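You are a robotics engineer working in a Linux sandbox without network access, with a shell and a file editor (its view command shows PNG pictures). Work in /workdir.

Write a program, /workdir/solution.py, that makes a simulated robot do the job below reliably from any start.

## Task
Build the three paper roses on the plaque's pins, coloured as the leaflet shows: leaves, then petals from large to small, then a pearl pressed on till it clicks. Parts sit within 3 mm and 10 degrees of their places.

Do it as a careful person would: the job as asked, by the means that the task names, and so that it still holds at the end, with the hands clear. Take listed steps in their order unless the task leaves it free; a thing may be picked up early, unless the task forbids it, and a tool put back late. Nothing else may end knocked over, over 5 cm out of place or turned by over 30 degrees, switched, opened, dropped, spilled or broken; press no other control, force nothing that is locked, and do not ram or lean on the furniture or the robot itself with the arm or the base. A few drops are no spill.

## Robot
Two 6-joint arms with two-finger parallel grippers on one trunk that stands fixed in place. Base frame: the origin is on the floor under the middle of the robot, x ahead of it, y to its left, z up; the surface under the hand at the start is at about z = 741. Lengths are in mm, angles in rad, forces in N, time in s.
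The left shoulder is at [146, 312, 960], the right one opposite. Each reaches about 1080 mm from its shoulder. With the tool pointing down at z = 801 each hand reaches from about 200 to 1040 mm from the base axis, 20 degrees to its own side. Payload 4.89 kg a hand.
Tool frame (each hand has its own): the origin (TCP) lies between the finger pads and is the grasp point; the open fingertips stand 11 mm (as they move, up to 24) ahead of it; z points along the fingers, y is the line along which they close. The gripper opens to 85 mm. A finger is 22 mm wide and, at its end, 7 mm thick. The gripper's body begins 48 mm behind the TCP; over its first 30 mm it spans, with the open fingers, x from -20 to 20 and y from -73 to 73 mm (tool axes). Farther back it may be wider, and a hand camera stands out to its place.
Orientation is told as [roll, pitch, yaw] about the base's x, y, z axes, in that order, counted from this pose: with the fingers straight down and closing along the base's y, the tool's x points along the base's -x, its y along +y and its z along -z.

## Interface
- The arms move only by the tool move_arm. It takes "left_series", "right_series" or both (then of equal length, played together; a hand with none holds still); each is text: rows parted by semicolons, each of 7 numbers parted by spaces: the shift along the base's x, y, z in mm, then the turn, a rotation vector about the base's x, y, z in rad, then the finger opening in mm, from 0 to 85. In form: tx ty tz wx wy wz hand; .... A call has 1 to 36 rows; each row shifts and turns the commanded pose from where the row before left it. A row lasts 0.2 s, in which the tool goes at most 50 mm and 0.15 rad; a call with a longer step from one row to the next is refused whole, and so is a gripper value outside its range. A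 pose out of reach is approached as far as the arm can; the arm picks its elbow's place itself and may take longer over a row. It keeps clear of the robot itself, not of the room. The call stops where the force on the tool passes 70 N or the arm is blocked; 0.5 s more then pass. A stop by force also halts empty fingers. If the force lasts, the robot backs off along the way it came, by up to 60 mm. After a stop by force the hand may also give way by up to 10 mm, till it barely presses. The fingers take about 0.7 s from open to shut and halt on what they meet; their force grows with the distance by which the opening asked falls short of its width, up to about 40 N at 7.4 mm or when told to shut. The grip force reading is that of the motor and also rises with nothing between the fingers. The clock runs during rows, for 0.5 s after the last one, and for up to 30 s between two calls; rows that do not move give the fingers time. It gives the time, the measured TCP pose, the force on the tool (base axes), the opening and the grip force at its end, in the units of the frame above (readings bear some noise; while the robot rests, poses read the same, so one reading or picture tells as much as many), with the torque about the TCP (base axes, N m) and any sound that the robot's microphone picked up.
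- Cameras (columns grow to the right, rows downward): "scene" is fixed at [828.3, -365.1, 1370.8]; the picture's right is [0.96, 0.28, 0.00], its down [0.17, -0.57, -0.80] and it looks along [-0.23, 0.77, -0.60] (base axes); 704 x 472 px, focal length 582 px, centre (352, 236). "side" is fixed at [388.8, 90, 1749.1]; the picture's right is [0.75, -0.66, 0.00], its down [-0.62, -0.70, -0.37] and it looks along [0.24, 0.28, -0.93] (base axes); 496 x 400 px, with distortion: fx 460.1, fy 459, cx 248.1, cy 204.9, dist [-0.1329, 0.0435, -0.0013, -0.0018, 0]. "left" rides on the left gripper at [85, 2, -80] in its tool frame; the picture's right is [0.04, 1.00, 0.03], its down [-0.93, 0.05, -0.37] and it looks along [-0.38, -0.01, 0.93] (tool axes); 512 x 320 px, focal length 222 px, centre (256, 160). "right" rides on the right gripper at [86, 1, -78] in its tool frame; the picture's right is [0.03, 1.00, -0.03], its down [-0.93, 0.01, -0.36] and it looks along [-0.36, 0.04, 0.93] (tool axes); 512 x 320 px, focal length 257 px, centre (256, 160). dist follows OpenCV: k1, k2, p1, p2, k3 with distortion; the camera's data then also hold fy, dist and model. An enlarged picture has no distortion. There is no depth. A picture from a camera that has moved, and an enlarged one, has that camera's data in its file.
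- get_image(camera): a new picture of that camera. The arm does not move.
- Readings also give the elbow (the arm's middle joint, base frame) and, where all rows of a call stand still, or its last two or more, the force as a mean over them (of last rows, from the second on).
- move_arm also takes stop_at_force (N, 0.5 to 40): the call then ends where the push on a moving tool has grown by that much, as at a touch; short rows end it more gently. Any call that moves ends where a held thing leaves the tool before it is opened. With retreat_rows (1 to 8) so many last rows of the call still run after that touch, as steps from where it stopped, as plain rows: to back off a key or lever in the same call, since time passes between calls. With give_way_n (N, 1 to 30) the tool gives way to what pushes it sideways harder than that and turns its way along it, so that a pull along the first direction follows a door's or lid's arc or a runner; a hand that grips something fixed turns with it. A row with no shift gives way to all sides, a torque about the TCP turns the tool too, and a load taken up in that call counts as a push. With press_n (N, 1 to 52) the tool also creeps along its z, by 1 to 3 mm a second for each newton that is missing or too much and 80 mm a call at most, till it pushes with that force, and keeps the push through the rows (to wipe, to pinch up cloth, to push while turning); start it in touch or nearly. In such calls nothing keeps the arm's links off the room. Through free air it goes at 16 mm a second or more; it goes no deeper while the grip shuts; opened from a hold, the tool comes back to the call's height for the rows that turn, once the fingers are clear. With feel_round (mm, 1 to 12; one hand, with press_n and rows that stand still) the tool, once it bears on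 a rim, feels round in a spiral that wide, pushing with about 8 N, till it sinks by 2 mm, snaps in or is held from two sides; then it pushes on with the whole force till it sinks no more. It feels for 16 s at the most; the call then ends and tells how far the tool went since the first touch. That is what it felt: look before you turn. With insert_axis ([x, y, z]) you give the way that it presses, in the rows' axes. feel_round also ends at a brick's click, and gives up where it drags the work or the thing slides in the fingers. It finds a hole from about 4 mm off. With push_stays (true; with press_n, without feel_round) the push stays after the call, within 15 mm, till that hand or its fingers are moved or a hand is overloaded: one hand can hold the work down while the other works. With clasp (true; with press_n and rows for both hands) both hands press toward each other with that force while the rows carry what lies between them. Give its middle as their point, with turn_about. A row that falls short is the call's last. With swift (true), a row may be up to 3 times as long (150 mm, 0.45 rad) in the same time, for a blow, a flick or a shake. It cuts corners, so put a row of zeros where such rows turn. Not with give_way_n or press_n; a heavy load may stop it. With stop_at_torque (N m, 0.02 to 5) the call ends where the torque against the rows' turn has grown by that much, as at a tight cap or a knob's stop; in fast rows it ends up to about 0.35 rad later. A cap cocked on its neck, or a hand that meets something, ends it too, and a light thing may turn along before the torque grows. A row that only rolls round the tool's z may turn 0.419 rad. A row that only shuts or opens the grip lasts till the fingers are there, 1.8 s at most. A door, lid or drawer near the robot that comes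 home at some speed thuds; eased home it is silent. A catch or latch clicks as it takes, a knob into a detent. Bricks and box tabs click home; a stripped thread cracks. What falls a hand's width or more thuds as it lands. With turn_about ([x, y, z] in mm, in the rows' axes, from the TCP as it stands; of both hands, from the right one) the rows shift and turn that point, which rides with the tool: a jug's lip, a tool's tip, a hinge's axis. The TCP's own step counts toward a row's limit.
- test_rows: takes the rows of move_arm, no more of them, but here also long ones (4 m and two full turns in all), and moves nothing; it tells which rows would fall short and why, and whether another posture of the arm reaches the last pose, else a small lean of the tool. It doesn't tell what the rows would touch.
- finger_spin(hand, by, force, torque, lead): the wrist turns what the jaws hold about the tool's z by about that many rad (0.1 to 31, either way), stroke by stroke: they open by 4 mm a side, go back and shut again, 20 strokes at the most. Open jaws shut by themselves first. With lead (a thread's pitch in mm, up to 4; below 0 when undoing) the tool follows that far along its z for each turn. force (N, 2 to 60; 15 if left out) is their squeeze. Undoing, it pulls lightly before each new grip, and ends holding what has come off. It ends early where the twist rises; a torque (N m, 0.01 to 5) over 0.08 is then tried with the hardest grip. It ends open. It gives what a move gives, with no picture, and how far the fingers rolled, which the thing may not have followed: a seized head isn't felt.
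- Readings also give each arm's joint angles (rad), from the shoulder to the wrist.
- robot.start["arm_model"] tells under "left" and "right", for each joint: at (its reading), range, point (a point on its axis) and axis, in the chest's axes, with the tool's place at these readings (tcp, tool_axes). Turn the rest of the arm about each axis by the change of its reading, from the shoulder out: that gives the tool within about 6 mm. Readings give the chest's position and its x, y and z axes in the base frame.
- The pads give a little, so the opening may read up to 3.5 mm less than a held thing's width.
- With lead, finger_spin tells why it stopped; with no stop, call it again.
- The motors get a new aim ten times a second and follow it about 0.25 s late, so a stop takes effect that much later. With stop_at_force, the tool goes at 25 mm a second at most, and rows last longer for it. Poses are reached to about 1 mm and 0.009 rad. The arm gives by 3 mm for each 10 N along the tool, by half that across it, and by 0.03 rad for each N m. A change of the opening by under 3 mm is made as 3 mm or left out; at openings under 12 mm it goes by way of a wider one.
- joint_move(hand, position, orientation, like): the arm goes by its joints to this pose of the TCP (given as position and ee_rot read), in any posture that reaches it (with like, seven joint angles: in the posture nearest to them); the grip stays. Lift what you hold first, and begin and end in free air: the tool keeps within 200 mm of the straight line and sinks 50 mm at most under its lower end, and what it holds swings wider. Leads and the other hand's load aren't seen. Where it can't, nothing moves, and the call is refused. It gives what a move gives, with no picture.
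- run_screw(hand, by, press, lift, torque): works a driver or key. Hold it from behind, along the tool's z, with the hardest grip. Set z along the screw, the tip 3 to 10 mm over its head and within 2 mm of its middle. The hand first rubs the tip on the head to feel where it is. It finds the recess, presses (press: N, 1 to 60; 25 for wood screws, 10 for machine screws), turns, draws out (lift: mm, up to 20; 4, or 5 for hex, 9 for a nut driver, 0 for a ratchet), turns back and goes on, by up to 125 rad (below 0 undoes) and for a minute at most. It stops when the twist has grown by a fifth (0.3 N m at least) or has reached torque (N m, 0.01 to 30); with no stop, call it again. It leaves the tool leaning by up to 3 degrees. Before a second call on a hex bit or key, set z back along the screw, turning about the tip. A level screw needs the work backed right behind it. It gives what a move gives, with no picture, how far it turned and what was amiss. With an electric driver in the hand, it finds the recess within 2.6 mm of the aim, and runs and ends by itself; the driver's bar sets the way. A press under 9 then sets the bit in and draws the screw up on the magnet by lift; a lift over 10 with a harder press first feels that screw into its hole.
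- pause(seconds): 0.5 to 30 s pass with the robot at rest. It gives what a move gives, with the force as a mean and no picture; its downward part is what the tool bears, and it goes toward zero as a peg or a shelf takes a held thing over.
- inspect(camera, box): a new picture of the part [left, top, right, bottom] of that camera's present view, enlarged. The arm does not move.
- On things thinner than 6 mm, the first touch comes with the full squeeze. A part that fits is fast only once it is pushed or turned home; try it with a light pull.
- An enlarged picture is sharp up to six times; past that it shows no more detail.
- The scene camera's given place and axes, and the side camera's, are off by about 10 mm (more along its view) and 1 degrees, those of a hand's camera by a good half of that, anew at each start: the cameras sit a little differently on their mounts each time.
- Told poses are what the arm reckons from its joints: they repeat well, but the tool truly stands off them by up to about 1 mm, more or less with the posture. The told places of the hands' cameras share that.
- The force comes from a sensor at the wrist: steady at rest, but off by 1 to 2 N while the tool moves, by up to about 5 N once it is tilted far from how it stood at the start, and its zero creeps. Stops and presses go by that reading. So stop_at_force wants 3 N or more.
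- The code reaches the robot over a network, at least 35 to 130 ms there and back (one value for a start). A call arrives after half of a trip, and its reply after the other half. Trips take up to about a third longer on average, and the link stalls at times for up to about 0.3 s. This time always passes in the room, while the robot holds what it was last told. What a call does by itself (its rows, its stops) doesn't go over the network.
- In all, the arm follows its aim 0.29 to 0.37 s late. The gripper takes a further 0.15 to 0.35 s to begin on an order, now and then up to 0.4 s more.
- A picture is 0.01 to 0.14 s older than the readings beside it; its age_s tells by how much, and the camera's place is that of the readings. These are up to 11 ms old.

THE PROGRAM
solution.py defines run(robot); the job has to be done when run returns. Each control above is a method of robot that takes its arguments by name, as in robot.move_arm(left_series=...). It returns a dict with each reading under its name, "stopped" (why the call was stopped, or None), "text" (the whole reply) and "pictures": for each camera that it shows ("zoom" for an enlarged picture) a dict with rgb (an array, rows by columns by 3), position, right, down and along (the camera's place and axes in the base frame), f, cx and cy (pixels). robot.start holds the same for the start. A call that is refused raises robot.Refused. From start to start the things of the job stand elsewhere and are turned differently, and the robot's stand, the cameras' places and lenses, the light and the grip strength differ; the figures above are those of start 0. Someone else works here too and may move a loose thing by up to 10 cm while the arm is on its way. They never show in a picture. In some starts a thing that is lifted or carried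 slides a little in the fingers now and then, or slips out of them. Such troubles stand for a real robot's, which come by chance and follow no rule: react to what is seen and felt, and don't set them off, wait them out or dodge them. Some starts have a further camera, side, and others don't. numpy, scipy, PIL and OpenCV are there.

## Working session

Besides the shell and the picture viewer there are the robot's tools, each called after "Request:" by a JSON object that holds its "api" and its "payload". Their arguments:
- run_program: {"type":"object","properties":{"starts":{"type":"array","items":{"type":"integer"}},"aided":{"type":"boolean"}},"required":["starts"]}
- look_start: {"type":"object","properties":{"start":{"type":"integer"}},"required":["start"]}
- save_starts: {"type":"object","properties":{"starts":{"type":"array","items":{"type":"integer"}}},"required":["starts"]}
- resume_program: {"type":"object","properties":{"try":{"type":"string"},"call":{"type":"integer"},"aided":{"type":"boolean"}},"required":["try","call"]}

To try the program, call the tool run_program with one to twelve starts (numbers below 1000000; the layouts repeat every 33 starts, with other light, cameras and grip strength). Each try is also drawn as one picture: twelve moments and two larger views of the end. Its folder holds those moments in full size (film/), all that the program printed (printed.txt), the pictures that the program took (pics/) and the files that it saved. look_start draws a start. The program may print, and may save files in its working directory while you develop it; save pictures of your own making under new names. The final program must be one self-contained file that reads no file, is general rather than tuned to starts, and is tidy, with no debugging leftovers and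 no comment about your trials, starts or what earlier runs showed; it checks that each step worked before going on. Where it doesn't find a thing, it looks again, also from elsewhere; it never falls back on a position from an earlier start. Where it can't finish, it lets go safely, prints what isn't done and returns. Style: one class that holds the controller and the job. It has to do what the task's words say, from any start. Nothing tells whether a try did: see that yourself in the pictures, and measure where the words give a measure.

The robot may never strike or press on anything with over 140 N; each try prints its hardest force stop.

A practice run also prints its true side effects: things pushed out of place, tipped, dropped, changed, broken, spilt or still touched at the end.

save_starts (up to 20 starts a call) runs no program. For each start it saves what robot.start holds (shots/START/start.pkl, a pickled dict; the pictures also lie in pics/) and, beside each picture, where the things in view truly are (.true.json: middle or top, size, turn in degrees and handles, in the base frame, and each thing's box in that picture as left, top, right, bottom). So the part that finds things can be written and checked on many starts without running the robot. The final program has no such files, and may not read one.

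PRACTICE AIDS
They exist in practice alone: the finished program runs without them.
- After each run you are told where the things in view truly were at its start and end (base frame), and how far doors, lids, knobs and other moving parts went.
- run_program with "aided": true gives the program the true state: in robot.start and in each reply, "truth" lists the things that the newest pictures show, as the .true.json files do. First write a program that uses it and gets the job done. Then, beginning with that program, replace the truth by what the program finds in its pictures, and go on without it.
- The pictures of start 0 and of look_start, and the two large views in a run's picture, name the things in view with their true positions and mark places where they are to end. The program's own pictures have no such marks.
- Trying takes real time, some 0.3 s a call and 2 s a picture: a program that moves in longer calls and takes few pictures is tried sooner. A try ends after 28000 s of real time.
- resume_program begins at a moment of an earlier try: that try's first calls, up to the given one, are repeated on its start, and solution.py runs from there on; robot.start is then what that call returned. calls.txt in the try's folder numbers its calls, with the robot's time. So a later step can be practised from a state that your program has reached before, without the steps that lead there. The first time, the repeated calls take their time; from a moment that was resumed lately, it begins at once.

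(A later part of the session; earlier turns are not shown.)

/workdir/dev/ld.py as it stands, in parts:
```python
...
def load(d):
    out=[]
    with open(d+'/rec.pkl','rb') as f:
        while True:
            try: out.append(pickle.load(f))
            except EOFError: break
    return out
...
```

```bash
cd /workdir && cat src/a_head.py src/g_handling.py
```

```text
"""Build three paper roses on the plaque's pins with the left arm.

A pose is (x, y, z, heading, lean): the TCP in mm, the compass direction in degrees toward which
the hand's camera stands out, and how many degrees the fingers are swung from straight down toward
that direction. The heading is not wrapped, so it also tells how far the wrist is wound.
"""
from collections import namedtuple
from contextlib import suppress

import cv2
import numpy as np
from scipy import ndimage
from scipy.optimize import least_squares
from scipy.spatial import ConvexHull, cKDTree
from scipy.spatial.transform import Rotation

UP = np.array([0.0, 0.0, 1.0])
TOOL_DOWN = np.diag([-1.0, 1.0, -1.0])
NOMINAL_TABLE = 741.0
PARKED_RIGHT = np.array([350.0, -450.0, 1100.0])
REACH_MIDDLE = (720.0, 280.0)
ARM_RADIUS = 68.0

# Sizes of the kit are nominal; its true scale is measured from the pins.
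PLAQUE_SIZE = (225.0, 88.0)
PLAQUE_TOP = 11.6
PIN_TOP = 42.3
PIN_PITCH = 72.6
PIN_OFFSET = 9.4
PIN_RADIUS = 1.8
HEADINGS = range(-20, 420, 10)
# Where the camera looks for the stereo map: ahead of and left of the plaque, distance, slant, heading.
STATIONS = ((270, 60, 470, 35, 30), (250, -170, 470, 35, 25), (150, -330, 420, 15, 20),
            (-60, -280, 410, -14, 180), (-60, -60, 410, -14, 180))

# Parts in the order of building: width to grip and height; the outline's radius, petals, notches and
# their twist; and the first of the headings at which the pads bear well on it, and their step.
Kind = namedtuple("Kind", "width height radius petals notch roundness twist first step")
KINDS = {"leaf": Kind(53.0, 9.0, 25.8, 5, 7.3, 1.5, -1.0, 4.5, 9),
         "large": Kind(48.0, 12.0, 24.0, 6, 2.0, 2.8, -2.4, 6, 12),
         "medium": Kind(37.0, 13.0, 18.3, 5, 1.2, 2.2, -5.0, 18, 36),
         "small": Kind(26.0, 13.0, 12.4, 4, 0.3, 3.2, -13.0, 0, 18),
         "pearl": Kind(12.6, 13.0, 7.0, 0, 0.0, 0.0, 0.0, 0, 10)}
LAYERS = list(KINDS)
SEAM_ENDS = ((8.6, 4.0), (11.6, 8.0))
SEAM_BEARING = 54.0
HUB_RADIUS = 6.4
HUB_HEIGHT = 5.85
HOLE_RADIUS = 2.3
PEARL_LENGTH = 18.6
PEARL_PROFILE = ((0.0, 5.65), (10.0, 5.75), (13.7, 6.1), (16.9, 4.7), (18.6, 0.0))
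PEARL_CAP = (5.0, 16.9)
PEARL_BEAD = 12.5
PEARL_SLOPE = 3.5
HUES = {"pink": 340, "yellow": 49, "purple": 270, "green": 115}
ROSE_COLOURS = ("pink", "yellow", "purple")

# A grip: the part's width, how much wider the fingers open and how much narrower they shut; how high
# the pads' lowest corner stands over the part's foot; how far the part's middle lies ahead of that
# corner, or else the height at which it meets the pads' middle; whether the fingers feel for the
# ground first; and the leans that work, the best first.
Grip = namedtuple("Grip", "width spare squeeze clear ahead contact feel leans")
LEAF_HUB = Grip(12.8, 4.0, 2.4, 3.0, -1.1, None, True, (40, 45, 50, 55, 32))
CUP_RIM = Grip(None, 10.0, 2.6, 1.5, None, 11.0, False, (35, 30, 40, 45, 50, 55, 25, 15, 5))
PEARL_TIPPING = Grip(12.6, 12.0, 4.6, 0.0, 1.8, None, True, (52, 48, 55, 44))
PEARL_CARRYING = Grip(12.6, 15.0, 4.6, 0.0, None, 6.3, True, (20, 10, 30, 40, 50, 55, 60, 65))
PEARL_UPRIGHT = Grip(12.6, 10.0, 5.6, 7.0, None, PEARL_BEAD, False, (30, 35, 40, 45, 50, 20, 10))


class Trouble(Exception):
    """A step did not work."""


class NoRoom(Trouble):
    """No pose of the hand fits."""


class RoseBuilder:
    """Surveys the table, reads the leaflet and builds the roses layer by layer.

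    A loose part is a dict: its kind, colour, place (the middle of its foot) and turn. The pins
    count from the left. A view is a picture with its camera's data; a solid is an array of planes.
    """

    def __init__(self, robot):
        self.robot = robot
        self.reading = robot.start
        self.opening = 85.0
        self.measure_arm()
        self.resync()
        self.table = NOMINAL_TABLE
        self.solids = []
        self.plaque = None
        self.leaflet = None
        self.colours = None
        self.rose_turn = None
        self.white = None
        self.parts = []
        self.tried = []
        self.misses = []
        self.built = [0, 0, 0]
        self.clicked = [False, False, False]
        self.held = None
        self.random = np.random.default_rng(0)
        self.mount_shift = np.zeros(3)
        self.mount_turn = np.eye(3)
        self.mount = self.in_tool_frame(self.as_view(robot.start["pictures"]["left"]), robot.start)
        self.pins = np.zeros((0, 3))
        self.scale = 1.0

    # ------------------------------------------------------------------ gripping

    def held_foot(self, grip, lean):
        """Middle of a part's foot in the tool frame, when it is gripped with this lean."""
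        angle, side = np.radians(abs(lean)), 1 if lean >= 0 else -1
        ahead = grip.ahead
        if ahead is None:
            rise, slope = grip.contact * self.scale - grip.clear, max(np.tan(angle), 1e-6)
            ahead = (min(rise / slope, 22 / np.cos(angle) - rise * slope) - rise * slope) / 2
        corner = self.low_corner(grip.width * self.scale, lean)
        return corner + np.array([side * ahead, 0, -grip.clear]) @ self.frame(0, lean)

    def best_pose(self, poses, cost, opening, posts, lifts=(0, 30, 60)):
        """Of several poses the one with the best mix of room and cost; it is also free from above."""
        poses = np.reshape(poses, (-1, 5))
        room = np.min([self.clearance(self.raised(poses, lift), opening, posts=posts) for lift in lifts], 0)
        if not np.any(room > 0):
            raise NoRoom("no room for the hand")
        return poses[np.where(room > 0, cost - 4 * np.sqrt(room.clip(0, 16)), np.inf).argmin()]

    def choose_grip(self, part, grip, headings=HEADINGS, dislike=0.0):
        """The best pose in which to take a part; dislike is an extra cost for each heading.

        A pose like one that has failed is shunned, and given up after a second failure.
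        """
        poses = np.array([self.pose_with(self.held_foot(grip, lean), part["place"], heading, lean)
                          for lean in grip.leans for heading in headings])
        failed = np.sum(np.linalg.norm(poses[:, None] - np.reshape(self.misses, (-1, 5)), axis=2) < 16, 1)
        cost = abs(poses[:, 3] - 60) / 40 + abs(poses[:, 4] - grip.leans[0]) / 3 + 10 * failed
        cost += np.tile(np.zeros(len(headings)) + dislike, len(grip.leans))
        opening = grip.width * self.scale + grip.spare
        return self.best_pose(poses[failed < 2], cost[failed < 2], opening, self.posts(part))

    def load_shape(self):
        """Points around the held part, as balls of the tool frame."""
        ring = self.circle(KINDS[self.held["part"]["kind"]].width * self.scale / 2, 4)[::6]
        points = np.vstack([ring, ring * [0.5, 0.5, 0], [0, 0, 0]]) @ self.frame(0, self.held["lean"])
        return np.c_[self.held["foot"] + points, np.zeros(len(points))]

    def pick(self, part, grip, pose):
        """Take a part and lift it."""
        foot, width = self.held_foot(grip, pose[4]), grip.width * self.scale
        turn = part["turn"]
        hover = self.raised(pose, 32)
        out_of_view = 2.2 * KINDS[part["kind"]].radius + 10
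        openings = np.linspace(width + grip.spare, max(width + grip.spare, out_of_view), 8)
        self.opening = max((gap for gap in openings if self.clearance(hover, gap) > 2), default=openings[0])
        self.travel(hover)
        if not self.examine(part, turn):
            raise Trouble("the part is no longer where it was seen")
        if (turn is None) != (part["turn"] is None):
            raise Trouble("the pearl lies otherwise than it seemed")
        period = 360 if part["kind"] == "pearl" else KINDS[part["kind"]].step
        if turn is not None and abs(self.wrap(part["turn"] - turn, period)) > 12:
            raise Trouble("the part has turned")
        place = part["place"]
        self.misses.append(pose)
        self.set_fingers(width + grip.spare)
        self.settle(foot, place + 20 * UP, 0.8)
        touched = self.lower(foot, place[2] + (2.5 if grip.feel else 0), step=4)
        if grip.feel and not touched:
            self.settle(foot, place + 2.5 * UP, 0.45)
            touched = self.lower(foot, place[2] - 4, 3, 0.5)
        if touched:
            if self.where(foot)[2] > place[2] + 2.5:
                raise Trouble("the fingers met something too high")
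            if part["kind"] != "leaf":
                self.rise(0.4)
        elif part["kind"] == "pearl":
            self.settle(foot, place, 0.45)
        foot = (place - self.position) @ self.axes * [1, 0, 1]
        self.set_fingers(width - grip.squeeze)
        if self.reading["left_gripper_force"] < 6:
            self.set_fingers(width + 3)
            self.set_fingers(width - grip.squeeze - 1)
        self.check_grip()
        self.held = {"part": part, "grip": grip, "foot": foot, "heading": pose[3], "lean": pose[4]}
        self.parts = [other for other in self.parts if other is not part]
        self.rise(6, 3)
        self.rise(self.table + 24 - place[2])
        self.check_grip()
        self.misses.pop()

    def room_at(self, spots, posts):
        """How far places are from the posts and the solids and, on the table, from the plaque."""
        room = (np.linalg.norm(spots[:, None, :2] - posts[:, :2], axis=2) - posts[:, 2]).min(1)
        beside = np.minimum(room, self.plaque_distance(spots, with_blocks=True))
        room = np.where(spots[:, 2] < self.seat(0) - 1, beside, room)
        for faces in self.solids:
            room = np.minimum(room, (spots @ faces[:, :3].T + faces[:, 3]).max(1) / 2.5)
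        return room

    def free_spots(self, near, radius):
        """Places of the bare table around the plaque, the nearest first."""
        spots = np.array([self.near_plaque(ahead, left)
                          for ahead in range(-190, 191, 20) for left in range(-220, 181, 20)])
        spots = spots[self.room_at(spots, self.posts()) > radius]
        return spots[np.argsort(np.linalg.norm((spots - near)[:, :2], axis=1))]

    def plan_rake(self, part):
        """A pose with the shut fingertips just over a part, and the shift that draws it clear."""
        place, posts = part["place"], self.posts(part)
        ways = self.level(np.arange(0.0, 360, 10))
        room = sum(self.room_at(place + length * ways, posts).clip(None, 40) for length in (10, 20, 30, 40))
        homeward = ways @ self.level(self.bearing(self.base - place))
        for way in ways[np.argsort(-room - 20 * homeward)[:8]]:
            above = place + 14 * UP - way * (5 if part["kind"] == "pearl" else 0)
            poses = np.array([self.pose_with(self.low_corner(0, lean), above, heading, lean)
                              for heading in range(-20, 420, 5) for lean in (-40, -30, *range(20, 66, 5))])
            shift = np.r_[40 * way, 0, 0]
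            poses = poses[self.clearance(poses + shift, 0, posts=posts) > 0]
            with suppress(NoRoom):
                cost = abs(poses[:, 4] - 45) / 6 + abs(poses[:, 3] - 60) / 40
                return self.best_pose(poses, cost, 0, posts, (0, 25)), shift
        raise Trouble("the part lies where the hand cannot get at it")

    def rake(self, part):
        """Draw a part that is hemmed in toward free room."""
        pose, shift = self.plan_rake(part)
        self.set_fingers(0)
        self.travel(self.raised(pose, 12))
        self.lower(self.low_corner(0, pose[4]), part["place"][2] + 1.5, 3, 0.8)
        self.follow([self.raised(self.pose, -1.5)], rest=1)
        self.follow([self.pose + shift], 4, stop_at_force=14)
        self.rise(30)
        part["place"] = self.ground(part["place"] + shift[:3] / 2)

    def plan_put_down(self, kind, grip, lean, headings=HEADINGS, dislike=0.0):
        """A pose in which the fingers, at this lean, touch a free spot of the table."""
        width = grip.width * self.scale
        spots = self.free_spots(self.near_plaque(-130, -60), KINDS[kind].radius + 28)[:24]
        poses = np.array([self.pose_with(self.low_corner(width, lean), spot, heading, lean)
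                          for spot in spots for heading in headings])
        cost = np.add.outer(np.arange(len(spots)) / 5, abs(np.array(headings) - self.pose[3]) / 30 + dislike)
        return self.best_pose(poses, cost.ravel(), width + grip.spare, self.posts())

    def put_down(self, pose):
        """Set the held part on the table."""
        part, grip, foot = self.held["part"], self.held["grip"], self.held["foot"]
        width = grip.width * self.scale
        corner = self.low_corner(width, pose[4])
        self.travel(self.raised(pose, 22), self.load_shape(), 30)
        if self.lower(corner, self.table + 7, step=3) or self.lower(corner, self.table - 4, 3, 0.5):
            self.rise(0.4)
        part["place"] = self.ground(self.where(foot))
        self.parts.append(part)
        self.let_go(grip.spare)
        self.rise(35)

    def let_go(self, spare):
        self.held = None
        self.set_fingers(min(85, self.reading["left_opening"] + spare))

    # ------------------------------------------------------------------ pearls

    def stand_pearl(self, part):
        """Stand a lying pearl on its hole; where the hand can't get at it so, first lay it elsewhere."""
        headings = np.array([(part["turn"] + 180) % 360 + lap + extra
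                             for lap in (-360, 0, 360) for extra in (0, -5, 5, -10, 10)])
        askew = abs(self.wrap(headings - part["turn"] - 180))
        try:
            pose = self.choose_grip(part, PEARL_TIPPING, headings, askew)
            upright = self.plan_put_down("pearl", PEARL_TIPPING, pose[4] - 90 + PEARL_SLOPE)
        except NoRoom:
            self.relay_pearl(part)
            return
        self.pick(part, PEARL_TIPPING, pose)
        self.put_down(upright)

    def relay_pearl(self, part):
        """Lay a pearl on a free spot with its hole pointing where the fingers can well point."""
        headings = np.arange(-20, 420, 5)
        askew = abs(self.wrap(headings - part["turn"], 180))
        pose = self.choose_grip(part, PEARL_CARRYING, headings, np.minimum(askew, 110 - askew) / 2)
        self.pick(part, PEARL_CARRYING, pose)
        hole = self.wrap(part["turn"] + 180 - pose[3])
        if self.reading["left_opening"] < 14 * self.scale:
            hole = 180 * round(hole / 180)
        dislike = abs(self.wrap(headings + hole - 75)) / 3
        self.put_down(self.plan_put_down("pearl", PEARL_CARRYING, pose[4], headings, dislike))

    def press_pearl(self, pin):
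        """Press on the pearl with shut fingers, harder and harder, until it clicks."""
        felt = self.touch_rose(pin, LAYERS.index("pearl"))
        for _ in range(30 if felt else 0):
            if self.clicked[pin] or abs(self.reading["left_wrist_force"][2]) > 56:
                break
            if self.follow([self.raised(self.pose, -1.5)], rest=1):
                break
        self.rise(45)
        if not self.clicked[pin]:
            raise Trouble("the pearl does not click")

    # ------------------------------------------------------------------ threading

    def sight_pin(self, pin):
        """Renew a pin's place from close by, since the plaque has some play."""
        tip = self.pins[pin]
        view = self.zoom(tip, 14)
        length = min(20, tip[2] - self.seat(self.built[pin]))
        score, found, _ = self.fit(view, tip, [self.pin_shape(view, tip, length)], 2.5, 1.0)
        if score > 0.22:
            self.pins[pin] = found

    def sight_held(self, kind, foot, reach):
        """Where a held part's foot truly is in the tool frame; None if it does not show upright."""
        place = self.where(foot)
        view = self.zoom(place + 8 * UP, 10 + reach)
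        score, place = self.fit_disc(view, kind, place, reach)
        return (place - self.position) @ self.axes if score > 0.25 else None

    def other_posts(self, pin):
        posts = self.posts()
        return posts[np.linalg.norm(posts[:, :2] - self.pins[pin, :2], axis=1) > 1]

    def carry_to(self, pin):
        """Bring the held part beside a pin's tip, with its petals pointing as the leaflet shows."""
        part, foot = self.held["part"], self.held["foot"]
        kind, width = KINDS[part["kind"]], self.held["grip"].width * self.scale
        seat = np.array([*self.pins[pin, :2], self.seat(self.built[pin])])
        headings, askew = np.arange(-24.0, 420, 6), 0
        if kind.petals:
            as_drawn = self.held["heading"] + self.rose_turn - part["turn"]
            headings += as_drawn % 6
            askew = abs(self.wrap(headings - as_drawn, 360 / kind.petals))
        poses = np.array([self.pose_with(foot, seat + 4 * UP, heading, self.pose[4]) for heading in headings])
        behind = np.c_[-(kind.radius + 16) * self.level(headings), np.zeros((len(poses), 2))]
        waiting = self.raised(poses + behind, self.pins[pin, 2] + 6 - seat[2])
        load = self.load_shape()
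        cramped = self.clearance(waiting, width, load) < 3
        cost = abs(headings - self.pose[3]) / 40 + 1.5 * askew + 200 * cramped
        pose = self.best_pose(poses, cost, width + 8, self.other_posts(pin))
        self.travel(waiting[list(headings).index(pose[3])], load, 30)

    def thread(self, pin):
        """Lower the held part over a pin and let go of it there."""
        kind, grip, foot = self.held["part"]["kind"], self.held["grip"], self.held["foot"]
        self.carry_to(pin)
        self.sight_pin(pin)
        # Right over the pin, the hub beneath a pearl would look like the pearl's cap.
        aside = self.level(self.pose[3]) * (19 if kind == "pearl" else 0)
        for attempt in range(4):
            tip = self.pins[pin] + np.r_[self.random.normal(size=2), 0] * 0.3 * attempt
            self.settle(foot, tip + 8 * UP - aside, 1.5)
            foot = self.sight_held(kind, foot, 8)
            if foot is None:
                raise Trouble("the part has shifted in the fingers")
            self.settle(foot, tip + 8 * UP, 2.5)
            self.settle(foot, tip + 3 * UP, 0.45)
            self.lower(foot, tip[2] - (5 if kind == "pearl" else 6), step=1)
            if self.where(foot)[2] < tip[2] - 3.5:
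                break
            self.rise(8)
            self.check_grip()
        else:
            raise Trouble("the part does not go over the pin")
        # A pearl is let go just over its seat, where the fingers are still clear of the petals.
        if kind != "pearl" and self.lower(foot, self.seat(self.built[pin]) + 0.5, 4, 3):
            self.rise(1.5)
        self.let_go(min(8, grip.spare + 1))
        if kind != "pearl":
            self.true_up(pin, kind, grip, foot)
        self.rise(self.pins[pin, 2] + 28 - self.where(foot)[2])

    def true_up(self, pin, kind, grip, foot):
        """Where a part has turned on its pin as the fingers opened, grip it again and turn it back."""
        seat = np.array([*self.pins[pin, :2], self.seat(self.built[pin])])
        pivot, opening = self.pose[:3] + self.frame(*self.pose[3:]) @ foot, self.opening
        for _ in range(2):
            score, _, turn = self.fit_ring(kind, seat, 3)
            error = self.wrap(self.rose_turn - turn, 360 / KINDS[kind].petals)
            pose = self.pose_with(foot, pivot, self.pose[3] + error, self.pose[4])
            room = self.clearance(self.raised(pose, 4), opening, posts=self.other_posts(pin))
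            if score < 0.2 or abs(error) < 5 or room < 0:
                return
            self.set_fingers(grip.width * self.scale - grip.squeeze)
            self.follow([pose], rest=1, stop_at_force=8)
            self.set_fingers(opening)

    def seat_error(self, pin, layer, heading=None):
        """Look from the side how far the topmost part on a pin lies above this layer's seat."""
        seat = np.array([*self.pins[pin, :2], self.seat(layer)])
        self.go_to_see(seat + 10 * UP, 210, off_axis=12, slant=30, heading=heading)
        view = self.zoom(seat + 12 * UP, 22)
        errors = np.arange(-9, self.pins[pin, 2] - seat[2], 1.5)
        scores = np.array([self.fit_disc(view, LAYERS[layer], seat + error * UP, 1.0)[0] for error in errors])
        if scores.max() < 0.33:
            raise Trouble("nothing shows on the pin")
        return np.average(errors, weights=(scores - 0.7 * scores.max()).clip(0))

    def seated(self, pin, layer):
        """Whether a layer is seen on its seat, in doubt from several sides; one that hangs is nudged down."""
        errors = []
        for heading in (self.pose[3], 150, 40, 260):
            with suppress(Trouble):
                errors.append(self.seat_error(pin, layer, heading))
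                if errors[-1] > 3.5:
                    errors.clear()
                    self.touch_rose(pin, layer)
                    self.rise(45)
                elif abs(np.mean(errors) + HUB_HEIGHT / 2) > 1.4:
                    break
        return bool(errors) and np.mean(errors) > -HUB_HEIGHT / 2

    def touch_rose(self, pin, layer):
        """Come down lightly on a layer with the fingertips; tells whether it was felt."""
        opening = 0 if LAYERS[layer] == "pearl" else 8
        tip = np.array([0, 0, self.finger_tip(opening)])
        above = self.pins[pin] + (PEARL_LENGTH + 6) * UP
        poses = np.array([self.pose_with(tip, above, heading, lean)
                          for heading in HEADINGS for lean in (0, 4, 8, 12)])
        cost = abs(poses[:, 3] - self.pose[3]) / 40 + 2 * poses[:, 4]
        pose = self.best_pose(poses, cost, opening, self.posts())
        self.set_fingers(opening)
        self.travel(pose)
        self.settle(tip, above, 1.0)
        return self.lower(tip, self.seat(layer) + (HUB_HEIGHT if opening else PEARL_LENGTH - 4))
```

```bash
cd /workdir && cat src/h_job.py dev/rec.py dev/trace.py dev/build.py dev/show.py dev/resume.py
```

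```text
    # ------------------------------------------------------------------ the job

    def fetch(self, kind, colour, pin):
        """Go and look at a loose part of a kind and colour; it is searched for where none is known."""
        def failures(part):
            return sum(np.linalg.norm(part["place"] - place) < 15 for place in self.tried)

        def candidates():
            return [part for part in self.known(kind, colour) if failures(part) < 2]

        for heading in (None, self.random.uniform(90, 200)):
            self.search(lambda: candidates() or self.missing(kind, colour) < 1, heading)
        if kind == "pearl" and not self.known(kind, colour):
            self.comb_plaque()
        if not self.known(kind, colour):
            raise Trouble(f"no {colour} {kind} part is to be seen")
        part = min(self.known(kind, colour),
                   key=lambda part: np.linalg.norm(part["place"] - self.pins[pin]) + 300 * failures(part))
        self.tried.append(part["place"])
        return self.revisit(part)

    def revisit(self, part):
        """Look at a part and its neighbours again; returns its new record."""
        self.scan(part["place"], 70)
        for other in self.known(part["kind"], part["colour"]):
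            if np.linalg.norm((other["place"] - part["place"])[:2]) < 25 and self.examine(other):
                return other
        raise Trouble("the part is no longer where it was seen")

    def take_ring(self, part):
        """Pick up a leaf ring or cup, and see how the grip has turned it."""
        if self.leaning(part["kind"], part["place"]):
            raise NoRoom("the part leans on the plaque")
        kind = KINDS[part["kind"]]
        grip = LEAF_HUB if part["kind"] == "leaf" else CUP_RIM._replace(width=kind.width)
        steps = np.arange(-120 // kind.step, 420 // kind.step, 1 if kind.step < 20 else 1 / 4)
        headings = part["turn"] + kind.first + steps * kind.step
        dislike = 25 * abs(self.wrap(steps, 1)) + self.random.uniform(0, 1, len(steps))
        self.pick(part, grip, self.choose_grip(part, grip, headings, dislike))
        score, _, turn = self.fit_ring(part["kind"], self.where(self.held["foot"]), 3)
        if score > 0.2:
            part["turn"] = turn

    def take(self, part):
        """Get a part into the fingers upright, raking it out or standing it up first if need be."""
        for _ in range(6):
            try:
                if part["kind"] != "pearl":
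                    return self.take_ring(part)
                if part["turn"] is None:
                    return self.pick(part, PEARL_UPRIGHT, self.choose_grip(part, PEARL_UPRIGHT))
                self.stand_pearl(part)
            except NoRoom:
                if self.held:
                    raise
                self.rake(part)
            part = self.revisit(part)
        raise Trouble("the part cannot be taken")

    def add_layer(self, pin):
        """One attempt at a rose's next layer; a look at the pin decides whether it has worked."""
        layer = self.built[pin]
        kind = LAYERS[layer]
        part = self.fetch(kind, self.colour_for(pin, kind), pin)
        self.take(part)
        if not self.attempt(self.thread, pin):
            self.recover()
        if not self.seated(pin, layer):
            raise Trouble(f"the {self.colours[pin]} rose's {kind} part is not on its seat")
        self.built[pin] += 1

    def recover(self):
        """Empty the hand, bring it clear of the work and look what lies there now."""
        self.empty_hand()
        self.scan(self.position)

    def empty_hand(self):
        """Put a held part on a free spot of the table, and lift the hand."""
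        if self.held and self.reading["left_gripper_force"] > 2.5:
            self.rise(max(5, self.pins[0, 2] + 8 - self.where(self.held["foot"])[2]), 5)
            self.put_down(self.plan_put_down(self.held["part"]["kind"], self.held["grip"], self.held["lean"]))
        else:
            self.let_go(4)
            self.rise(max(0, self.table + 95 - self.position[2]))

    def build_layer(self, layer, attempts):
        """Add a layer to each rose that is ready for it; a pearl is pressed on at once."""
        for pin in range(3):
            for _ in range(attempts):
                if self.built[pin] == layer and not self.attempt(self.add_layer, pin):
                    self.attempt(self.recover)
                if self.built[pin] == len(LAYERS) and not self.clicked[pin]:
                    self.attempt(self.press_pearl, pin)

    def attempt(self, step, *arguments):
        """Run a step; tells whether it got through."""
        try:
            step(*arguments)
            return True
        except (Trouble, self.robot.Refused) as trouble:
            print(f"trouble: {trouble}")
            self.resync()
            return False

    def build(self):
        if self.attempt(self.survey):
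            for attempts in (5, 3):
                for layer in range(len(LAYERS)):
                    self.build_layer(layer, attempts)
            self.attempt(self.empty_hand)
            self.attempt(self.go_to_see, self.plaque[0], 360)
        for name, count, clicked in zip(("left", "middle", "right"), self.built, self.clicked):
            if not clicked:
                lacking = ", ".join(LAYERS[count:]) or "the pearl's click"
                print(f"not done: the {name} rose lacks: {lacking}")
        if all(self.clicked):
            print("all three roses are built")


def run(robot):
    RoseBuilder(robot).build()

import pickle as _pk, sys as _sys
class Rec:
    def __init__(s, robot):
        s.r = robot; s.start = robot.start; s.Refused = robot.Refused; s.tag = ''; s.f = open('rec.pkl', 'wb'); s.truth = robot.start.get('truth', []); s.n = 0
        _pk.dump(('start', '', {}, robot.start), s.f)
    def __getattr__(s, name):
        def call(**kw):
            r = getattr(s.r, name)(**kw); s.n += 1
            _pk.dump((name, s.tag, kw, r), s.f); s.f.flush()
            if r.get('truth'): s.truth = r['truth']
            return r
        return call
_log = None
def log(*a):
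    global _log
    if _log is None: _log = open('log.txt', 'w')
    print(*[np.round(x, 2) if isinstance(x, (np.ndarray, float)) else x for x in a], file=_log, flush=True)

def _short(x):
    if isinstance(x, dict): return '{%s %s %s %s}' % (x.get('kind'), x.get('colour'), _short(x.get('place')), _short(x.get('turn', ''))) if 'kind' in x else 'view'
    if isinstance(x, np.ndarray): return '[' + ' '.join('%.1f' % v for v in x.ravel()) + ']' if x.size <= 9 else 'arr'
    if isinstance(x, (float, np.floating)): return '%.2f' % x
    if isinstance(x, Grip): return 'G%.0f/%.0f' % (x.width, x.spare)
    if isinstance(x, (tuple, list)): return '(' + ' '.join(map(_short, x)) + ')' if len(x) < 5 else 'list'
    return str(x)[:60]
_sc = []
def _wrap(name):
    f = getattr(RoseBuilder, name)
    def g(self, *a, **k):
        old = self.robot.tag; self.robot.tag = name
        if name == 'add_layer': log('=====', self.robot.n, *a, LAYERS[self.built[a[0]]])
        try:
            r = f(self, *a, **k)
        except Trouble as e:
            log(self.robot.n, name, 'TROUBLE', e); raise
        finally: self.robot.tag = old
        extra = ''
        if name in ('settle', 'lower'): extra = 'err ' + _short(self.where(a[0]) - a[1] if name == 'settle' else self.where(a[0])[2] - a[1]); a = a[1:]
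        if name in ('set_fingers', 'pick'): extra = '%.1f %.1fN' % (self.reading['left_opening'], self.reading['left_gripper_force'])
        if name == 'fit' and old == 'seat_error':
            _sc.append('%d' % (100 * r[0])); return r
        if name == 'fit': extra = 'd' + _short((r[1] - a[1])[:2]); a = (old, a[3])
        if name == 'fit_ring':
            t = min(self.robot.truth, key=lambda t: np.linalg.norm(t['centre'] - r[1]) + 99 * (not t['name'].startswith(a[0]))); extra = '%s SPINERR %.0f OFF %.0f' % (old, self.wrap(r[2] - t['yaw'], 360 / KINDS[a[0]].petals), self.wrap(t['yaw'] - self.rose_turn, 360 / KINDS[a[0]].petals))
        if name == 'fit' and old == 'fit_ring': return r
        if name == 'scan': extra = len(self.parts)
        if name == 'fit' and old == 'examine': _sc.append('%d' % (100 * r[0])); return r
        if name in ('examine', 'seat_error', 'sight_held') and self.robot.truth:
            p = a[0]['place'] + [0, 0, 6] if name == 'examine' else np.r_[self.pins[a[0], :2], self.seat(a[1]) + 6] if name == 'seat_error' else self.where(a[1] if r is None else r) + [0, 0, 6]
            t = min((t for t in self.robot.truth if 'plaque' not in t['name']), key=lambda t: np.linalg.norm(t['centre'] - p)); extra = 'TRUE %s %s yaw %s tilt %s' % (t['name'][:5], _short(t['centre'] - p), t['yaw'], t['tilt'])
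        if name in ('seat_error', 'examine'): extra += ' | ' + ' '.join(_sc); _sc.clear()
        if name == 'survey': extra = '\n'.join([str((round(self.table, 1), round(self.scale, 3), self.colours)), *['%s %.2f' % (_short(p), p['score']) for p in self.parts]])
        if name in ('survey', 'add_layer'): _pk.dump({k: v for k, v in self.__dict__.items() if k != 'robot'}, open('state%s.pkl' % ('' if name == 'survey' else self.robot.n), 'wb'))
        log(self.robot.n, name, *map(_short, a), '->', _short(r), extra)
        return r
    setattr(RoseBuilder, name, g)
for _n in 'true_up fit_ring rake comb_plaque survey add_layer scan examine fit pick choose_grip put_down thread sight_pin sight_held seat_error press_pearl settle lower set_fingers'.split():
    if hasattr(RoseBuilder, _n): _wrap(_n)
_follow = RoseBuilder.follow
def _f(self, *a, **k):
    r = _follow(self, *a, **k); s = [l for l in self.reading['text'].split('\n') if 'heard' in l]
    if s or (r and 'as was asked' not in r): log(self.robot.n, '   !!', (r or '')[:100], s, self.reading['left_wrist_force'], self.reading['left_opening'])
    return r
RoseBuilder.follow = _f
def run(robot):
    b = RoseBuilder(Rec(robot)); b.build()
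    if b.robot.truth and b.plaque:
        b.zoom(b.plaque[0], 130); T = b.robot.truth; P = [t for t in T if 'plaque' in t['name']]
        if P:
            print('spin', [int(b.wrap(t['yaw'] - P[0]['yaw'], 360 / KINDS[k].petals)) for k in LAYERS[:4] for t in T if t['name'].startswith(k)], 'tilt', max(t['tilt'] for t in T if t['name'].split()[0] in LAYERS))
import glob,sys
src=''.join(open(f).read() for f in sorted(glob.glob('/workdir/src/*.py')))
open('/workdir/dev/roses.py','w').write(src)
if len(sys.argv)>1:
    tail=''.join('\n'+open(f).read() for f in sys.argv[1:] if f!='final')
    open('/workdir/solution.py','w').write(src.rstrip()+'\n'+tail)
import sys; sys.path.insert(0,'/workdir/dev')
from ld import *
R=Run('/workdir/runs/'+sys.argv[1]); ns=[int(x) for x in sys.argv[3:]]
ims=[bgr(R.view(p)) for n in ns for p in R.pics if p[5]==n]
c=int(sys.argv[2]); mont(ims,'/tmp/m.png',c,min(512,1400//c))
"""usage: resume.py statefile [tail files...]: solution.py that skips the survey"""
import sys,pickle,base64,subprocess,zlib
st=pickle.load(open(sys.argv[1],'rb'))
for k in ('reading','mount','heard'): st.pop(k,None)
open('/tmp/_st.py','w').write('''
import base64 as _b, zlib as _z
def _survey(self):
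    self.__dict__.update(_pk.loads(_z.decompress(_b.b64decode(%r))))
RoseBuilder.survey = _survey
_init = RoseBuilder.__init__
def _i(self, robot):
    robot.start = {**_pk.loads(_z.decompress(_b.b64decode(%r))), **robot.pause(seconds=0.5), 'pictures': robot.get_image(camera='left')['pictures']}
    _init(self, robot)
RoseBuilder.__init__ = _i
'''%(base64.b64encode(zlib.compress(pickle.dumps(st))), base64.b64encode(zlib.compress(pickle.dumps({k:v for k,v in pickle.load(open(sys.argv[1].rsplit('/',1)[0]+'/rec.pkl','rb'))[3].items() if k not in('pictures','truth')})))))
subprocess.run(['python3','/workdir/dev/build.py','/workdir/dev/rec.py','/workdir/dev/trace.py','/tmp/_st.py',*sys.argv[2:]])
```

```bash
cd /workdir && ls runs/047_start923657/pics | head -8; cat runs/047_start923657/pics/$(ls runs/047_start923657/pics | grep json | sed -n 30p); python3 - <<'E'
import glob,json,numpy as np
P=np.array([762,159,755.])
for f in sorted(glob.glob('/workdir/runs/047_start923657/pics/*.json')):
    d=json.load(open(f))
    try:
        v=P-np.array(d['position']); z=v@d['along']; u=d['f']*(v@d['right'])/z+d['cx']; w=d['f']*(v@d['down'])/z+d['cy']
    except Exception as e: print(f,list(d)); continue
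    from PIL import Image
    W,H=Image.open(f[:-5]+'.png').size
    if 0<u<W and 0<w<H: print(f.split('/')[-1],W,H,int(u),int(w),int(z),round(d['f']/z,1))
E
```

```text
000_left.json
000_left.png
000_right.json
000_right.png
000_scene.json
000_scene.png
000_side.json
000_side.png
{"position": [689.9, -209.0, 1114.8], "right": [0.1851, -0.9803, 0.0695], "down": [-0.9765, -0.1914, -0.0993], "along": [0.1107, -0.0495, -0.9926], "f": 208.2, "cx": 256.0, "cy": 160.0, "age_s": 0.02}000_left.json 512 320 138 282 434 0.5
000_right.json 512 320 447 210 403 0.6
000_scene.json 704 472 360 233 987 0.5
000_side.json 496 400 223 187 1410 0.3
002_left.json 512 320 138 282 434 0.5
003_left.json 512 320 138 282 434 0.5
004_scene.json 704 472 360 233 987 0.5
014_zoom.json 512 320 267 165 395 0.8
018_zoom.json 512 320 268 225 293 4.3
022_zoom.json 512 320 270 184 292 4.3
027_zoom.json 512 320 259 207 283 4.4
028_zoom.json 512 320 12 3 283 4.4
029_zoom.json 512 320 266 147 282 1.1
035_left.json 512 320 155 243 309 0.7
038_left.json 512 320 135 270 291 0.7
040_left.json 512 320 176 258 302 0.7
042_left.json 512 320 80 167 349 0.6
044_left.json 512 320 63 188 332 0.6
047_left.json 512 320 101 175 346 0.6
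049_left.json 512 320 25 119 343 0.6
051_left.json 512 320 32 96 346 0.6
054_left.json 512 320 49 124 344 0.6
057_left.json 512 320 368 188 425 0.5
059_left.json 512 320 364 205 441 0.5
061_left.json 512 320 350 189 422 0.5
063_left.json 512 320 265 168 393 0.5
066_left.json 512 320 266 149 377 0.6
068_left.json 512 320 286 168 396 0.5
086_zoom.json 512 320 450 272 332 1.3
095_zoom.json 512 320 97 310 317 1.3
097_zoom.json 512 320 253 136 305 1.4
140_zoom.json 512 320 472 280 334 1.3
155_zoom.json 512 320 263 221 160 7.8
157_zoom.json 512 320 273 242 146 8.3
164_zoom.json 512 320 260 222 109 6.5
167_zoom.json 512 320 262 149 180 6.9
240_zoom.json 512 320 262 217 154 8.1
242_zoom.json 512 320 261 211 144 8.2
249_zoom.json 512 320 260 222 112 6.6
252_zoom.json 512 320 262 174 186 6.7
285_zoom.json 512 320 55 241 308 1.4
324_zoom.json 512 320 258 221 154 8.1
326_zoom.json 512 320 261 221 144 8.2
332_zoom.json 512 320 256 230 123 7.8
335_zoom.json 512 320 261 197 192 6.5
369_zoom.json 512 320 148 269 315 1.3
408_zoom.json 512 320 267 208 153 8.2
410_zoom.json 512 320 262 204 145 8.2
418_zoom.json 512 320 258 226 130 9.6
421_zoom.json 512 320 267 209 199 6.3
423_zoom.json 512 320 420 52 304 1.4
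475_zoom.json 512 320 465 49 305 1.4
495_zoom.json 512 320 404 92 306 1.4
556_zoom.json 512 320 428 82 305 1.4
593_zoom.json 512 320 259 200 155 8.1
595_zoom.json 512 320 266 28 154 8.0
603_zoom.json 512 320 258 231 203 6.2
639_zoom.json 512 320 439 57 304 1.4
659_zoom.json 512 320 488 82 310 1.3
```

```bash
cd /workdir && python3 - <<'E'
import cv2,numpy as np
ims=[]
for n in (164,167,242,249,252,324,332,335,408,421,593,603):
    i=cv2.imread('/workdir/runs/047_start923657/pics/%03d_zoom.png'%n); cv2.putText(i,str(n),(5,20),0,0.7,(255,255,255),2); ims.append(i)
cv2.imwrite('/tmp/m.png',np.vstack([np.hstack(ims[i:i+3]) for i in range(0,12,3)]))
E
cat src/f_parts.py src/d_pictures.py
```

```text
    # ------------------------------------------------------------------ finding parts

    @staticmethod
    def colour_name(tint):
        """Name of a colour given as shares of white."""
        hue, saturation, _ = cv2.cvtColor(np.float32([[tint]]), cv2.COLOR_RGB2HSV)[0, 0]
        if saturation < 0.25:
            return "white"
        return min(HUES, key=lambda name: abs((hue - HUES[name] + 180) % 360 - 180))

    def rim_shape(self, kind, spin):
        """Outline of a leaf ring or petal cup, told from the middle of its foot."""
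        kind = KINDS[kind]
        angles = np.linspace(0, 360, 120, endpoint=False) + 1.5
        notch = abs(self.wrap(angles * kind.petals)) / 180
        radii = kind.radius - kind.notch * notch ** kind.roundness
        return [self.scale * (radii[:, None] * self.level(angles + spin + kind.twist) + (kind.height - 1) * UP)]

    def seam_shape(self, spin):
        """Lines along which a small cup's petals overlap; they tell its spin better than its round rim."""
        return [self.scale * np.linspace(*(radius * outward + height * UP for radius, height in SEAM_ENDS), 10)
                for outward in self.level(spin + SEAM_BEARING + np.arange(0, 360, 90))]

    def pearl_shape(self, eye, foot, axis):
        """Outline, seen from the eye, of a pearl whose dome points along the axis."""
        sides = np.linalg.svd(axis[None])[2][1:]
        ring = self.circle(1)[::2, :2] @ sides
        middle = UP * (PEARL_LENGTH / 2 if abs(axis[2]) > 0.7 else 6.1)
        body = self.scale * np.vstack([middle + (along - PEARL_LENGTH / 2) * axis + radius * ring
                                       for along, radius in PEARL_PROFILE])
        outline = body[ConvexHull(body @ np.linalg.svd((foot - eye)[None])[2][1:].T).vertices]
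        outline = np.vstack([outline, outline[0]])
        way = np.r_[0, np.cumsum(np.linalg.norm(np.diff(outline, axis=0), axis=1))]
        return [np.stack([np.interp(np.linspace(0, way[-1], 80), way, c) for c in outline.T], 1)]

    def lying_axis(self, direction):
        return self.level(direction) * np.cos(np.radians(PEARL_SLOPE)) + UP * np.sin(np.radians(PEARL_SLOPE))

    def ring_colour(self, view, centre, span):
        """Median colour between two radii around a centre."""
        rings = np.array([centre + self.circle(radius)[::3] for radius in np.linspace(*span, 5)])
        return np.median(self.sample(view, rings)[0].reshape(-1, 3), 0) + 2

    def stands_out(self, view, place, outline, colour):
        """Share of an outline along which the colour is inside it but not outside."""
        outward = self.level(self.bearing(outline))
        rgb, seen = self.sample(view, np.array([place + outline + way * outward for way in (-2.2, 2.5, 5)]))
        shares = (rgb + 2) / (rgb + 2).sum(2, keepdims=True)
        unlike = np.linalg.norm(shares - colour / colour.sum(), axis=2)
        return np.mean(np.clip((unlike[1:].max(0) - unlike[0] - 0.01) / 0.04, 0, 1) * seen[2])

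    def sheet_corner(self, view, place):
        """Whether a white patch goes on to one side, as a corner of the plaque or the leaflet does."""
        middle, direction = self.plaque
        along = abs((place - middle) @ self.level(direction))
        if self.plaque_distance(place) < 14 and along < self.scale * PLAQUE_SIZE[0] / 2 - 20:
            return False
        warmth = self.warmth(view, np.array([place + self.circle(radius, 6) for radius in (2.5, 13.5)]))[0]
        return np.mean(abs(warmth[1] - np.median(warmth[0])) < 0.04) > 0.12

    def spot(self, view, centre, half, step=0.7):
        """All parts that a picture shows in a square around a centre, at that centre's height."""
        points = self.grid(centre + 9 * UP, half, step)
        rgb, seen = self.sample(view, points)
        edges = self.edges(rgb, 1.3) * ndimage.binary_erosion(seen, iterations=4)
        slant = (centre - view["place"]) / (centre - view["place"])[2]
        found = []
        for name, kind in KINDS.items():
            if name == "pearl":
                axes = [UP, *(self.lying_axis(turn) for turn in range(0, 360, 20))]
                outlines = [self.pearl_shape(view["place"], centre, axis)[0] for axis in axes]
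            else:
                spins = np.linspace(0, 360 / kind.petals, int(kind.notch * 1.3) + 2, endpoint=False)
                outlines = [self.rim_shape(name, spin)[0] for spin in spins]
            flat = [(line - (line[:, 2:] - 9) * slant)[:, :2] * [1, -1] / step for line in outlines]
            scores = np.array([self.outline_scores(edges, [line]) for line in flat])
            best = scores.max(0)
            for row, column in np.argwhere((best == ndimage.maximum_filter(best, 15)) & (best > 0.17)):
                place = points[row, column] - 9 * UP
                colour = self.ring_colour(view, place + 6 * UP, (0.3 * kind.radius, 0.7 * kind.radius))
                outline = outlines[scores[:, row, column].argmax()]
                share = self.stands_out(view, place, outline, colour)
                found.append({"kind": name, "colour": self.colour_name(colour / self.white),
                              "place": place, "score": best[row, column] * share})
        return [part for part in found if self.plausible(part, view)]

    def plausible(self, part, view):
        """Whether a find can be a loose part: not one on a pin, and not a picture on the leaflet."""
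        colours = {"leaf": ["green"], "pearl": ["white"]}.get(part["kind"], ROSE_COLOURS)
        point = np.r_[part["place"] + 9 * UP, 1]
        seats = np.array([[*pin[:2], self.seat(layer)]
                          for pin, count in zip(self.pins, self.built) for layer in range(count + 1)])
        on_pins = self.on_level(view, self.project(view, seats), part["place"][2])
        return (part["score"] > (0.22 if part["kind"] == "pearl" else 0.1) and part["colour"] in colours
                and all((faces @ point).max() > -6 for faces in self.solids)
                and np.linalg.norm(on_pins - part["place"], axis=1).min() > 9)

    @staticmethod
    def apart(one, other):
        """Whether two finds can be different parts."""
        radii = [KINDS[part["kind"]].radius for part in (one, other)]
        return np.linalg.norm((one["place"] - other["place"])[:2]) > max(radii) + 0.3 * min(radii)

    def ground(self, place):
        """The point of the table, or of the plaque, under a place."""
        return np.array([*place[:2], self.seat(0) if self.plaque_distance(place) < 0 else self.table])

    def missing(self, kind, colour):
        """How many parts of a kind and colour are neither built in nor known to lie somewhere."""
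        layer = LAYERS.index(kind)
        wanted = sum(count <= layer and self.colour_for(pin, kind) == colour
                     for pin, count in enumerate(self.built))
        return wanted - len(self.known(kind, colour))

    def known(self, kind, colour):
        return [part for part in self.parts if (part["kind"], part["colour"]) == (kind, colour)]

    def colour_for(self, pin, kind):
        return {"leaf": "green", "pearl": "white"}.get(kind, self.colours[pin])

    def scan(self, centre, heading=None):
        """Look at a stretch of the table from above and renew what is known of the parts there."""
        def shown(part):
            ring = part["place"] + self.circle(KINDS[part["kind"]].radius + 12)
            return self.sample(view, ring[None])[1].all() and abs(ring - centre).max() < 190

        centre = np.array([*centre[:2], self.table])
        self.go_to_see(centre, 360, heading=heading)
        view = self.zoom(centre, 135)
        finds = self.spot(view, centre, 190) + [{**part, "score": 0.3} for part in self.parts if shown(part)]
        self.parts = [part for part in self.parts if not shown(part)]
        doubts = 0
        for part in sorted(finds, key=lambda find: -find["score"] * KINDS[find["kind"]].radius ** 0.5):
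            if not all(self.apart(part, other) for other in self.parts):
                continue
            if part["score"] < 0.42:
                if doubts == 4 or self.missing(part["kind"], part["colour"]) < 1:
                    continue
                if not self.examine(part):
                    doubts += 1
                    continue
            self.parts.append(part)

    def search(self, enough=lambda: False, heading=None):
        """Scan the table all around the plaque."""
        for ahead, left in ((-1, -1), (-1, 0), (-1, 1), (0, 1), (1, 1), (1, 0), (0, 0), (0, -1), (1, -1)):
            if enough():
                return
            self.scan(self.near_plaque(175 * ahead, 190 * left - 15), heading)

    def comb_plaque(self):
        """Look closely over the plaque for a pearl, which hardly shows on it from afar."""
        places = np.array([self.ground(self.near_plaque(ahead, left))
                           for ahead in (-30, -10, 10, 30) for left in range(-90, 91, 20)])
        self.go_to_see(self.plaque[0], 300, heading=self.random.uniform(60, 200))
        finds = [self.fit_pearl(place, 15) for place in places[self.room_at(places, self.posts()) > 0]]
        place = max(finds, key=lambda find: find[0])[1]
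        part = {"kind": "pearl", "colour": "white", "place": place}
        if self.examine(part):
            self.parts.append(part)

    def fit(self, view, place, shapes, reach, blur=1.5):
        """Which of several shapes lies best near a place: (score, its place, its index)."""
        results = [self.match(view, place, shape, reach, blur) for shape in shapes]
        index = int(np.argmax([score for score, _ in results]))
        return results[index][0], self.on_level(view, results[index][1], place[2]), index

    def fit_ring(self, kind, place, reach):
        """Close look at a leaf ring or cup: (score, middle of its foot, spin)."""
        view = self.zoom(place + 6 * UP, KINDS[kind].radius + reach + 2)
        hub, place = self.fit_disc(view, kind, place, reach)
        spins = np.arange(0, 360 / KINDS[kind].petals, 2)
        rim = np.array([self.match(view, place, self.rim_shape(kind, spin), 1.5, 3.0)[0] for spin in spins])
        seams = 0
        if kind == "small":
            seams = np.array([self.match(view, place, self.seam_shape(spin), 0.5, 1.5)[0] for spin in spins])
        return min(hub, rim.max()), place, spins[np.argmax(rim + seams / 7)]

    def fit_disc(self, view, kind, place, reach):
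        """Fit the round top of an upright part, a hub or a pearl's cap: (score, middle of its foot)."""
        discs = [PEARL_CAP] if kind == "pearl" else [(HOLE_RADIUS, HUB_HEIGHT), (HUB_RADIUS, HUB_HEIGHT)]
        shapes = [[self.scale * self.circle(size * radius, height) for radius, height in discs]
                  for size in (0.96, 0.98, 1, 1.02, 1.04)]
        return self.fit(view, place, shapes, reach)[:2]

    def fit_pearl(self, place, reach, about=None):
        """Close look at a pearl: (score, place, direction of its dome or None where it stands).

        Seen aslant its ends look alike, so the dome's rough direction may be given.
        """
        view = self.zoom(place + 7 * UP, 14 + reach)
        standing = self.fit_disc(view, "pearl", place, reach)
        turns = np.arange(0, 360, 10) if about is None else about + np.arange(-130, 131, 10)
        for finer in (np.arange(-8, 9, 2), 0):
            shapes = [self.pearl_shape(view["place"], place, self.lying_axis(turn)) for turn in turns]
            score, found, index = self.fit(view, place, shapes, reach, 2.0)
            turns = turns[index] + finer
        if score < 0.56 and self.sheet_corner(view, found):
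            score = 0
        return (*standing, None) if standing[0] > max(score, 0.4) else (score, found, float(turns))

    def leaning(self, kind, place):
        """Whether a leaf ring or cup at this place must be leaning on the plaque's edge."""
        return kind != "pearl" and 0 < self.plaque_distance(place) < 0.8 * KINDS[kind].radius

    def examine(self, part, about=None):
        """Renew a part's place and turn from an enlarged picture; tells whether it is there."""
        kind, place = part["kind"], self.ground(part["place"])
        if kind == "pearl":
            score, place, turn = self.fit_pearl(place, 10, about)
            there = score > 0.36
        else:
            score, place, turn = self.fit_ring(kind, place, 10)
            there = score > (0.2 if self.leaning(kind, place) else 0.28)
        if there:
            part.update(place=place, turn=turn)
        return there

    # ------------------------------------------------------------------ pictures

    def as_view(self, picture, reading=None):
        """A picture with its camera's data; with the hand's reading, these are calibrated."""
        view = {"rgb": np.asarray(picture["rgb"], np.float32), "edges": {}, "f": float(picture["f"]),
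                "place": np.array(picture["position"], float),
                "axes": np.array([picture["right"], picture["down"], picture["along"]], float).T,
                "centre": np.array([picture["cx"], picture["cy"]]) - 0.5}
        return view if reading is None else self.corrected(view, reading)

    def corrected(self, view, reading):
        """A view from the hand with the calibration of the camera's mount applied."""
        _, axes = self.tool_of(reading)
        return {**view, "place": view["place"] + axes @ self.mount_shift,
                "axes": axes @ self.mount_turn @ axes.T @ view["axes"]}

    def in_tool_frame(self, view, reading):
        position, axes = self.tool_of(reading)
        return {**view, "place": (view["place"] - position) @ axes, "axes": axes.T @ view["axes"]}

    def lens(self):
        """The hand's camera in the tool frame."""
        return {**self.mount, "place": self.mount["place"] + self.mount_shift,
                "axes": self.mount_turn @ self.mount["axes"]}

    def look(self, camera="left"):
        picture = self.robot.get_image(camera=camera)["pictures"][camera]
        return self.as_view(picture, self.reading if camera == "left" else None)

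    def enlarge(self, centre, radius):
        """An enlarged picture, from the hand, of a ball in the room."""
        lens = self.lens()
        local = (centre - self.position) @ self.axes
        size = np.array(lens["rgb"].shape[1::-1])
        depth = max(20.0, (local - lens["place"]) @ lens["axes"][:, 2])
        box = np.round(size * np.clip(2 * radius * lens["f"] / depth / size[1], 1 / 6, 1))
        corner = np.clip(np.round(self.project(lens, local) - box / 2), 0, size - box)
        reply = self.robot.inspect(camera="left", box=[int(v) for v in (*corner, *(corner + box))])
        return reply["pictures"]["zoom"]

    def zoom(self, centre, radius):
        return self.as_view(self.enlarge(centre, radius), self.reading)

    def go_to_see(self, target, distance, off_axis=14.0, slant=0.0, heading=None):
        """Bring the camera over a target, which then shows off_axis degrees from the tool's z."""
        heading = self.pose[3] if heading is None else heading
        angle = np.radians(off_axis)
        point = self.lens()["place"] + distance * np.array([-np.sin(angle), 0, np.cos(angle)])
        poses = np.array([self.pose_with(point, target, turn, off_axis + slant + extra)
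                          for turn in HEADINGS for extra in range(-30, 41, 5)])
        cost = abs(poses[:, 4] - off_axis - slant) + abs(poses[:, 3] - heading) / 10
        cost[self.clearance(poses, self.opening) < 10] = np.inf
        if np.isinf(cost.min()):
            raise Trouble("no pose from which to look")
        self.travel(poses[cost.argmin()])

    @staticmethod
    def project(view, points):
        local = (points - view["place"]) @ view["axes"]
        return view["centre"] + view["f"] * local[..., :2] / np.maximum(local[..., 2:], 1e-3)

    @staticmethod
    def ray(view, pixels):
        flat = (np.asarray(pixels, float) - view["centre"]) / view["f"]
        return np.concatenate([flat, np.ones_like(flat[..., :1])], -1) @ view["axes"].T

    def on_level(self, view, pixels, height):
        """Where the rays of pixels meet a level plane."""
        ray = self.ray(view, pixels)
        return view["place"] + ray * (height - view["place"][2]) / ray[..., 2:]

    def sample(self, view, points):
        """Colours seen at a 2-D array of points, and which of the points are in the picture."""
        pixels = self.project(view, points).astype(np.float32)
        limit = np.array(view["rgb"].shape[1::-1]) - 1
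        colours = cv2.remap(view["rgb"], pixels, None, cv2.INTER_LINEAR, borderMode=cv2.BORDER_REPLICATE)
        return colours, np.all((pixels >= 0) & (pixels <= limit), -1)

    @staticmethod
    def grid(centre, half, step, across=(1.0, 0, 0), down=(0, -1.0, 0)):
        """A square array of points in a plane."""
        ticks = np.arange(-round(half / step), round(half / step) + 1) * step
        return centre + ticks[None, :, None] * np.array(across) + ticks[:, None, None] * np.array(down)

    @staticmethod
    def edges(rgb, blur):
        """Complex picture: about 1 in size on sharp edges, its angle twice that of their normal."""
        smooth = cv2.GaussianBlur(np.sqrt(rgb + 6), (0, 0), blur)
        slope = np.gradient(smooth, axis=1) + 1j * np.gradient(smooth, axis=0)
        power = (abs(slope) ** 2).sum(2)
        floor = 2 * np.median(power) + (0.04 / blur) ** 2
        return (slope ** 2).sum(2) / (cv2.GaussianBlur(power, (0, 0), 2.5 * blur) + floor) / 3

    @staticmethod
    def outline_scores(edges, lines):
        """How well polylines (pixels from their anchor) lie on edges, with the anchor at each pixel."""
        points = np.concatenate(lines)
        tangent = np.concatenate([np.gradient(line, axis=0) for line in lines]) @ [1, 1j]
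        weight = -(tangent / abs(tangent)) ** 2 / len(points)
        half = int(abs(points).max()) + 2
        kernel = np.zeros((2 * half + 1, 2 * half + 1), np.complex64)
        for corner in ((0, 0), (0, 1), (1, 0), (1, 1)):
            cell = np.floor(points).astype(int) + corner
            np.add.at(kernel, (cell[:, 1] + half, cell[:, 0] + half),
                      weight * np.prod(1 - abs(points - cell), 1))
        return sum(cv2.filter2D(part(edges).astype(np.float32), -1, part(kernel),
                                borderType=cv2.BORDER_CONSTANT) for part in (np.real, np.imag))

    def match(self, view, anchor, shape, reach, blur=1.0):
        """Slide a shape (polylines, mm from the anchor) over a picture, by at most reach mm.

        Returns the best score and the pixel at which the anchor then lies.
        """
        if blur not in view["edges"]:
            view["edges"][blur] = self.edges(view["rgb"], blur)
        middle = self.project(view, anchor)
        lines = [self.project(view, anchor + line) - middle for line in shape]
        scores = self.outline_scores(view["edges"][blur], lines)
        rows, columns = np.indices(scores.shape)
        limit = reach * view["f"] / ((anchor - view["place"]) @ view["axes"][:, 2])
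        allowed = np.where(np.hypot(columns - middle[0], rows - middle[1]) <= limit, scores, -1)
        row, column = np.unravel_index(allowed.argmax(), scores.shape)
        around = cv2.getRectSubPix(scores, (3, 3), (float(column), float(row)))
        finer = [(a - c) / min(2 * (a - 2 * b + c), -1e-6) for a, b, c in (around[1], around[:, 1])]
        return allowed[row, column], np.array([column, row]) + np.clip(finer, -0.5, 0.5)

    def circle(self, radius, height=0.0):
        return radius * self.level(np.linspace(0, 360, 72, endpoint=False)) + height * UP
```

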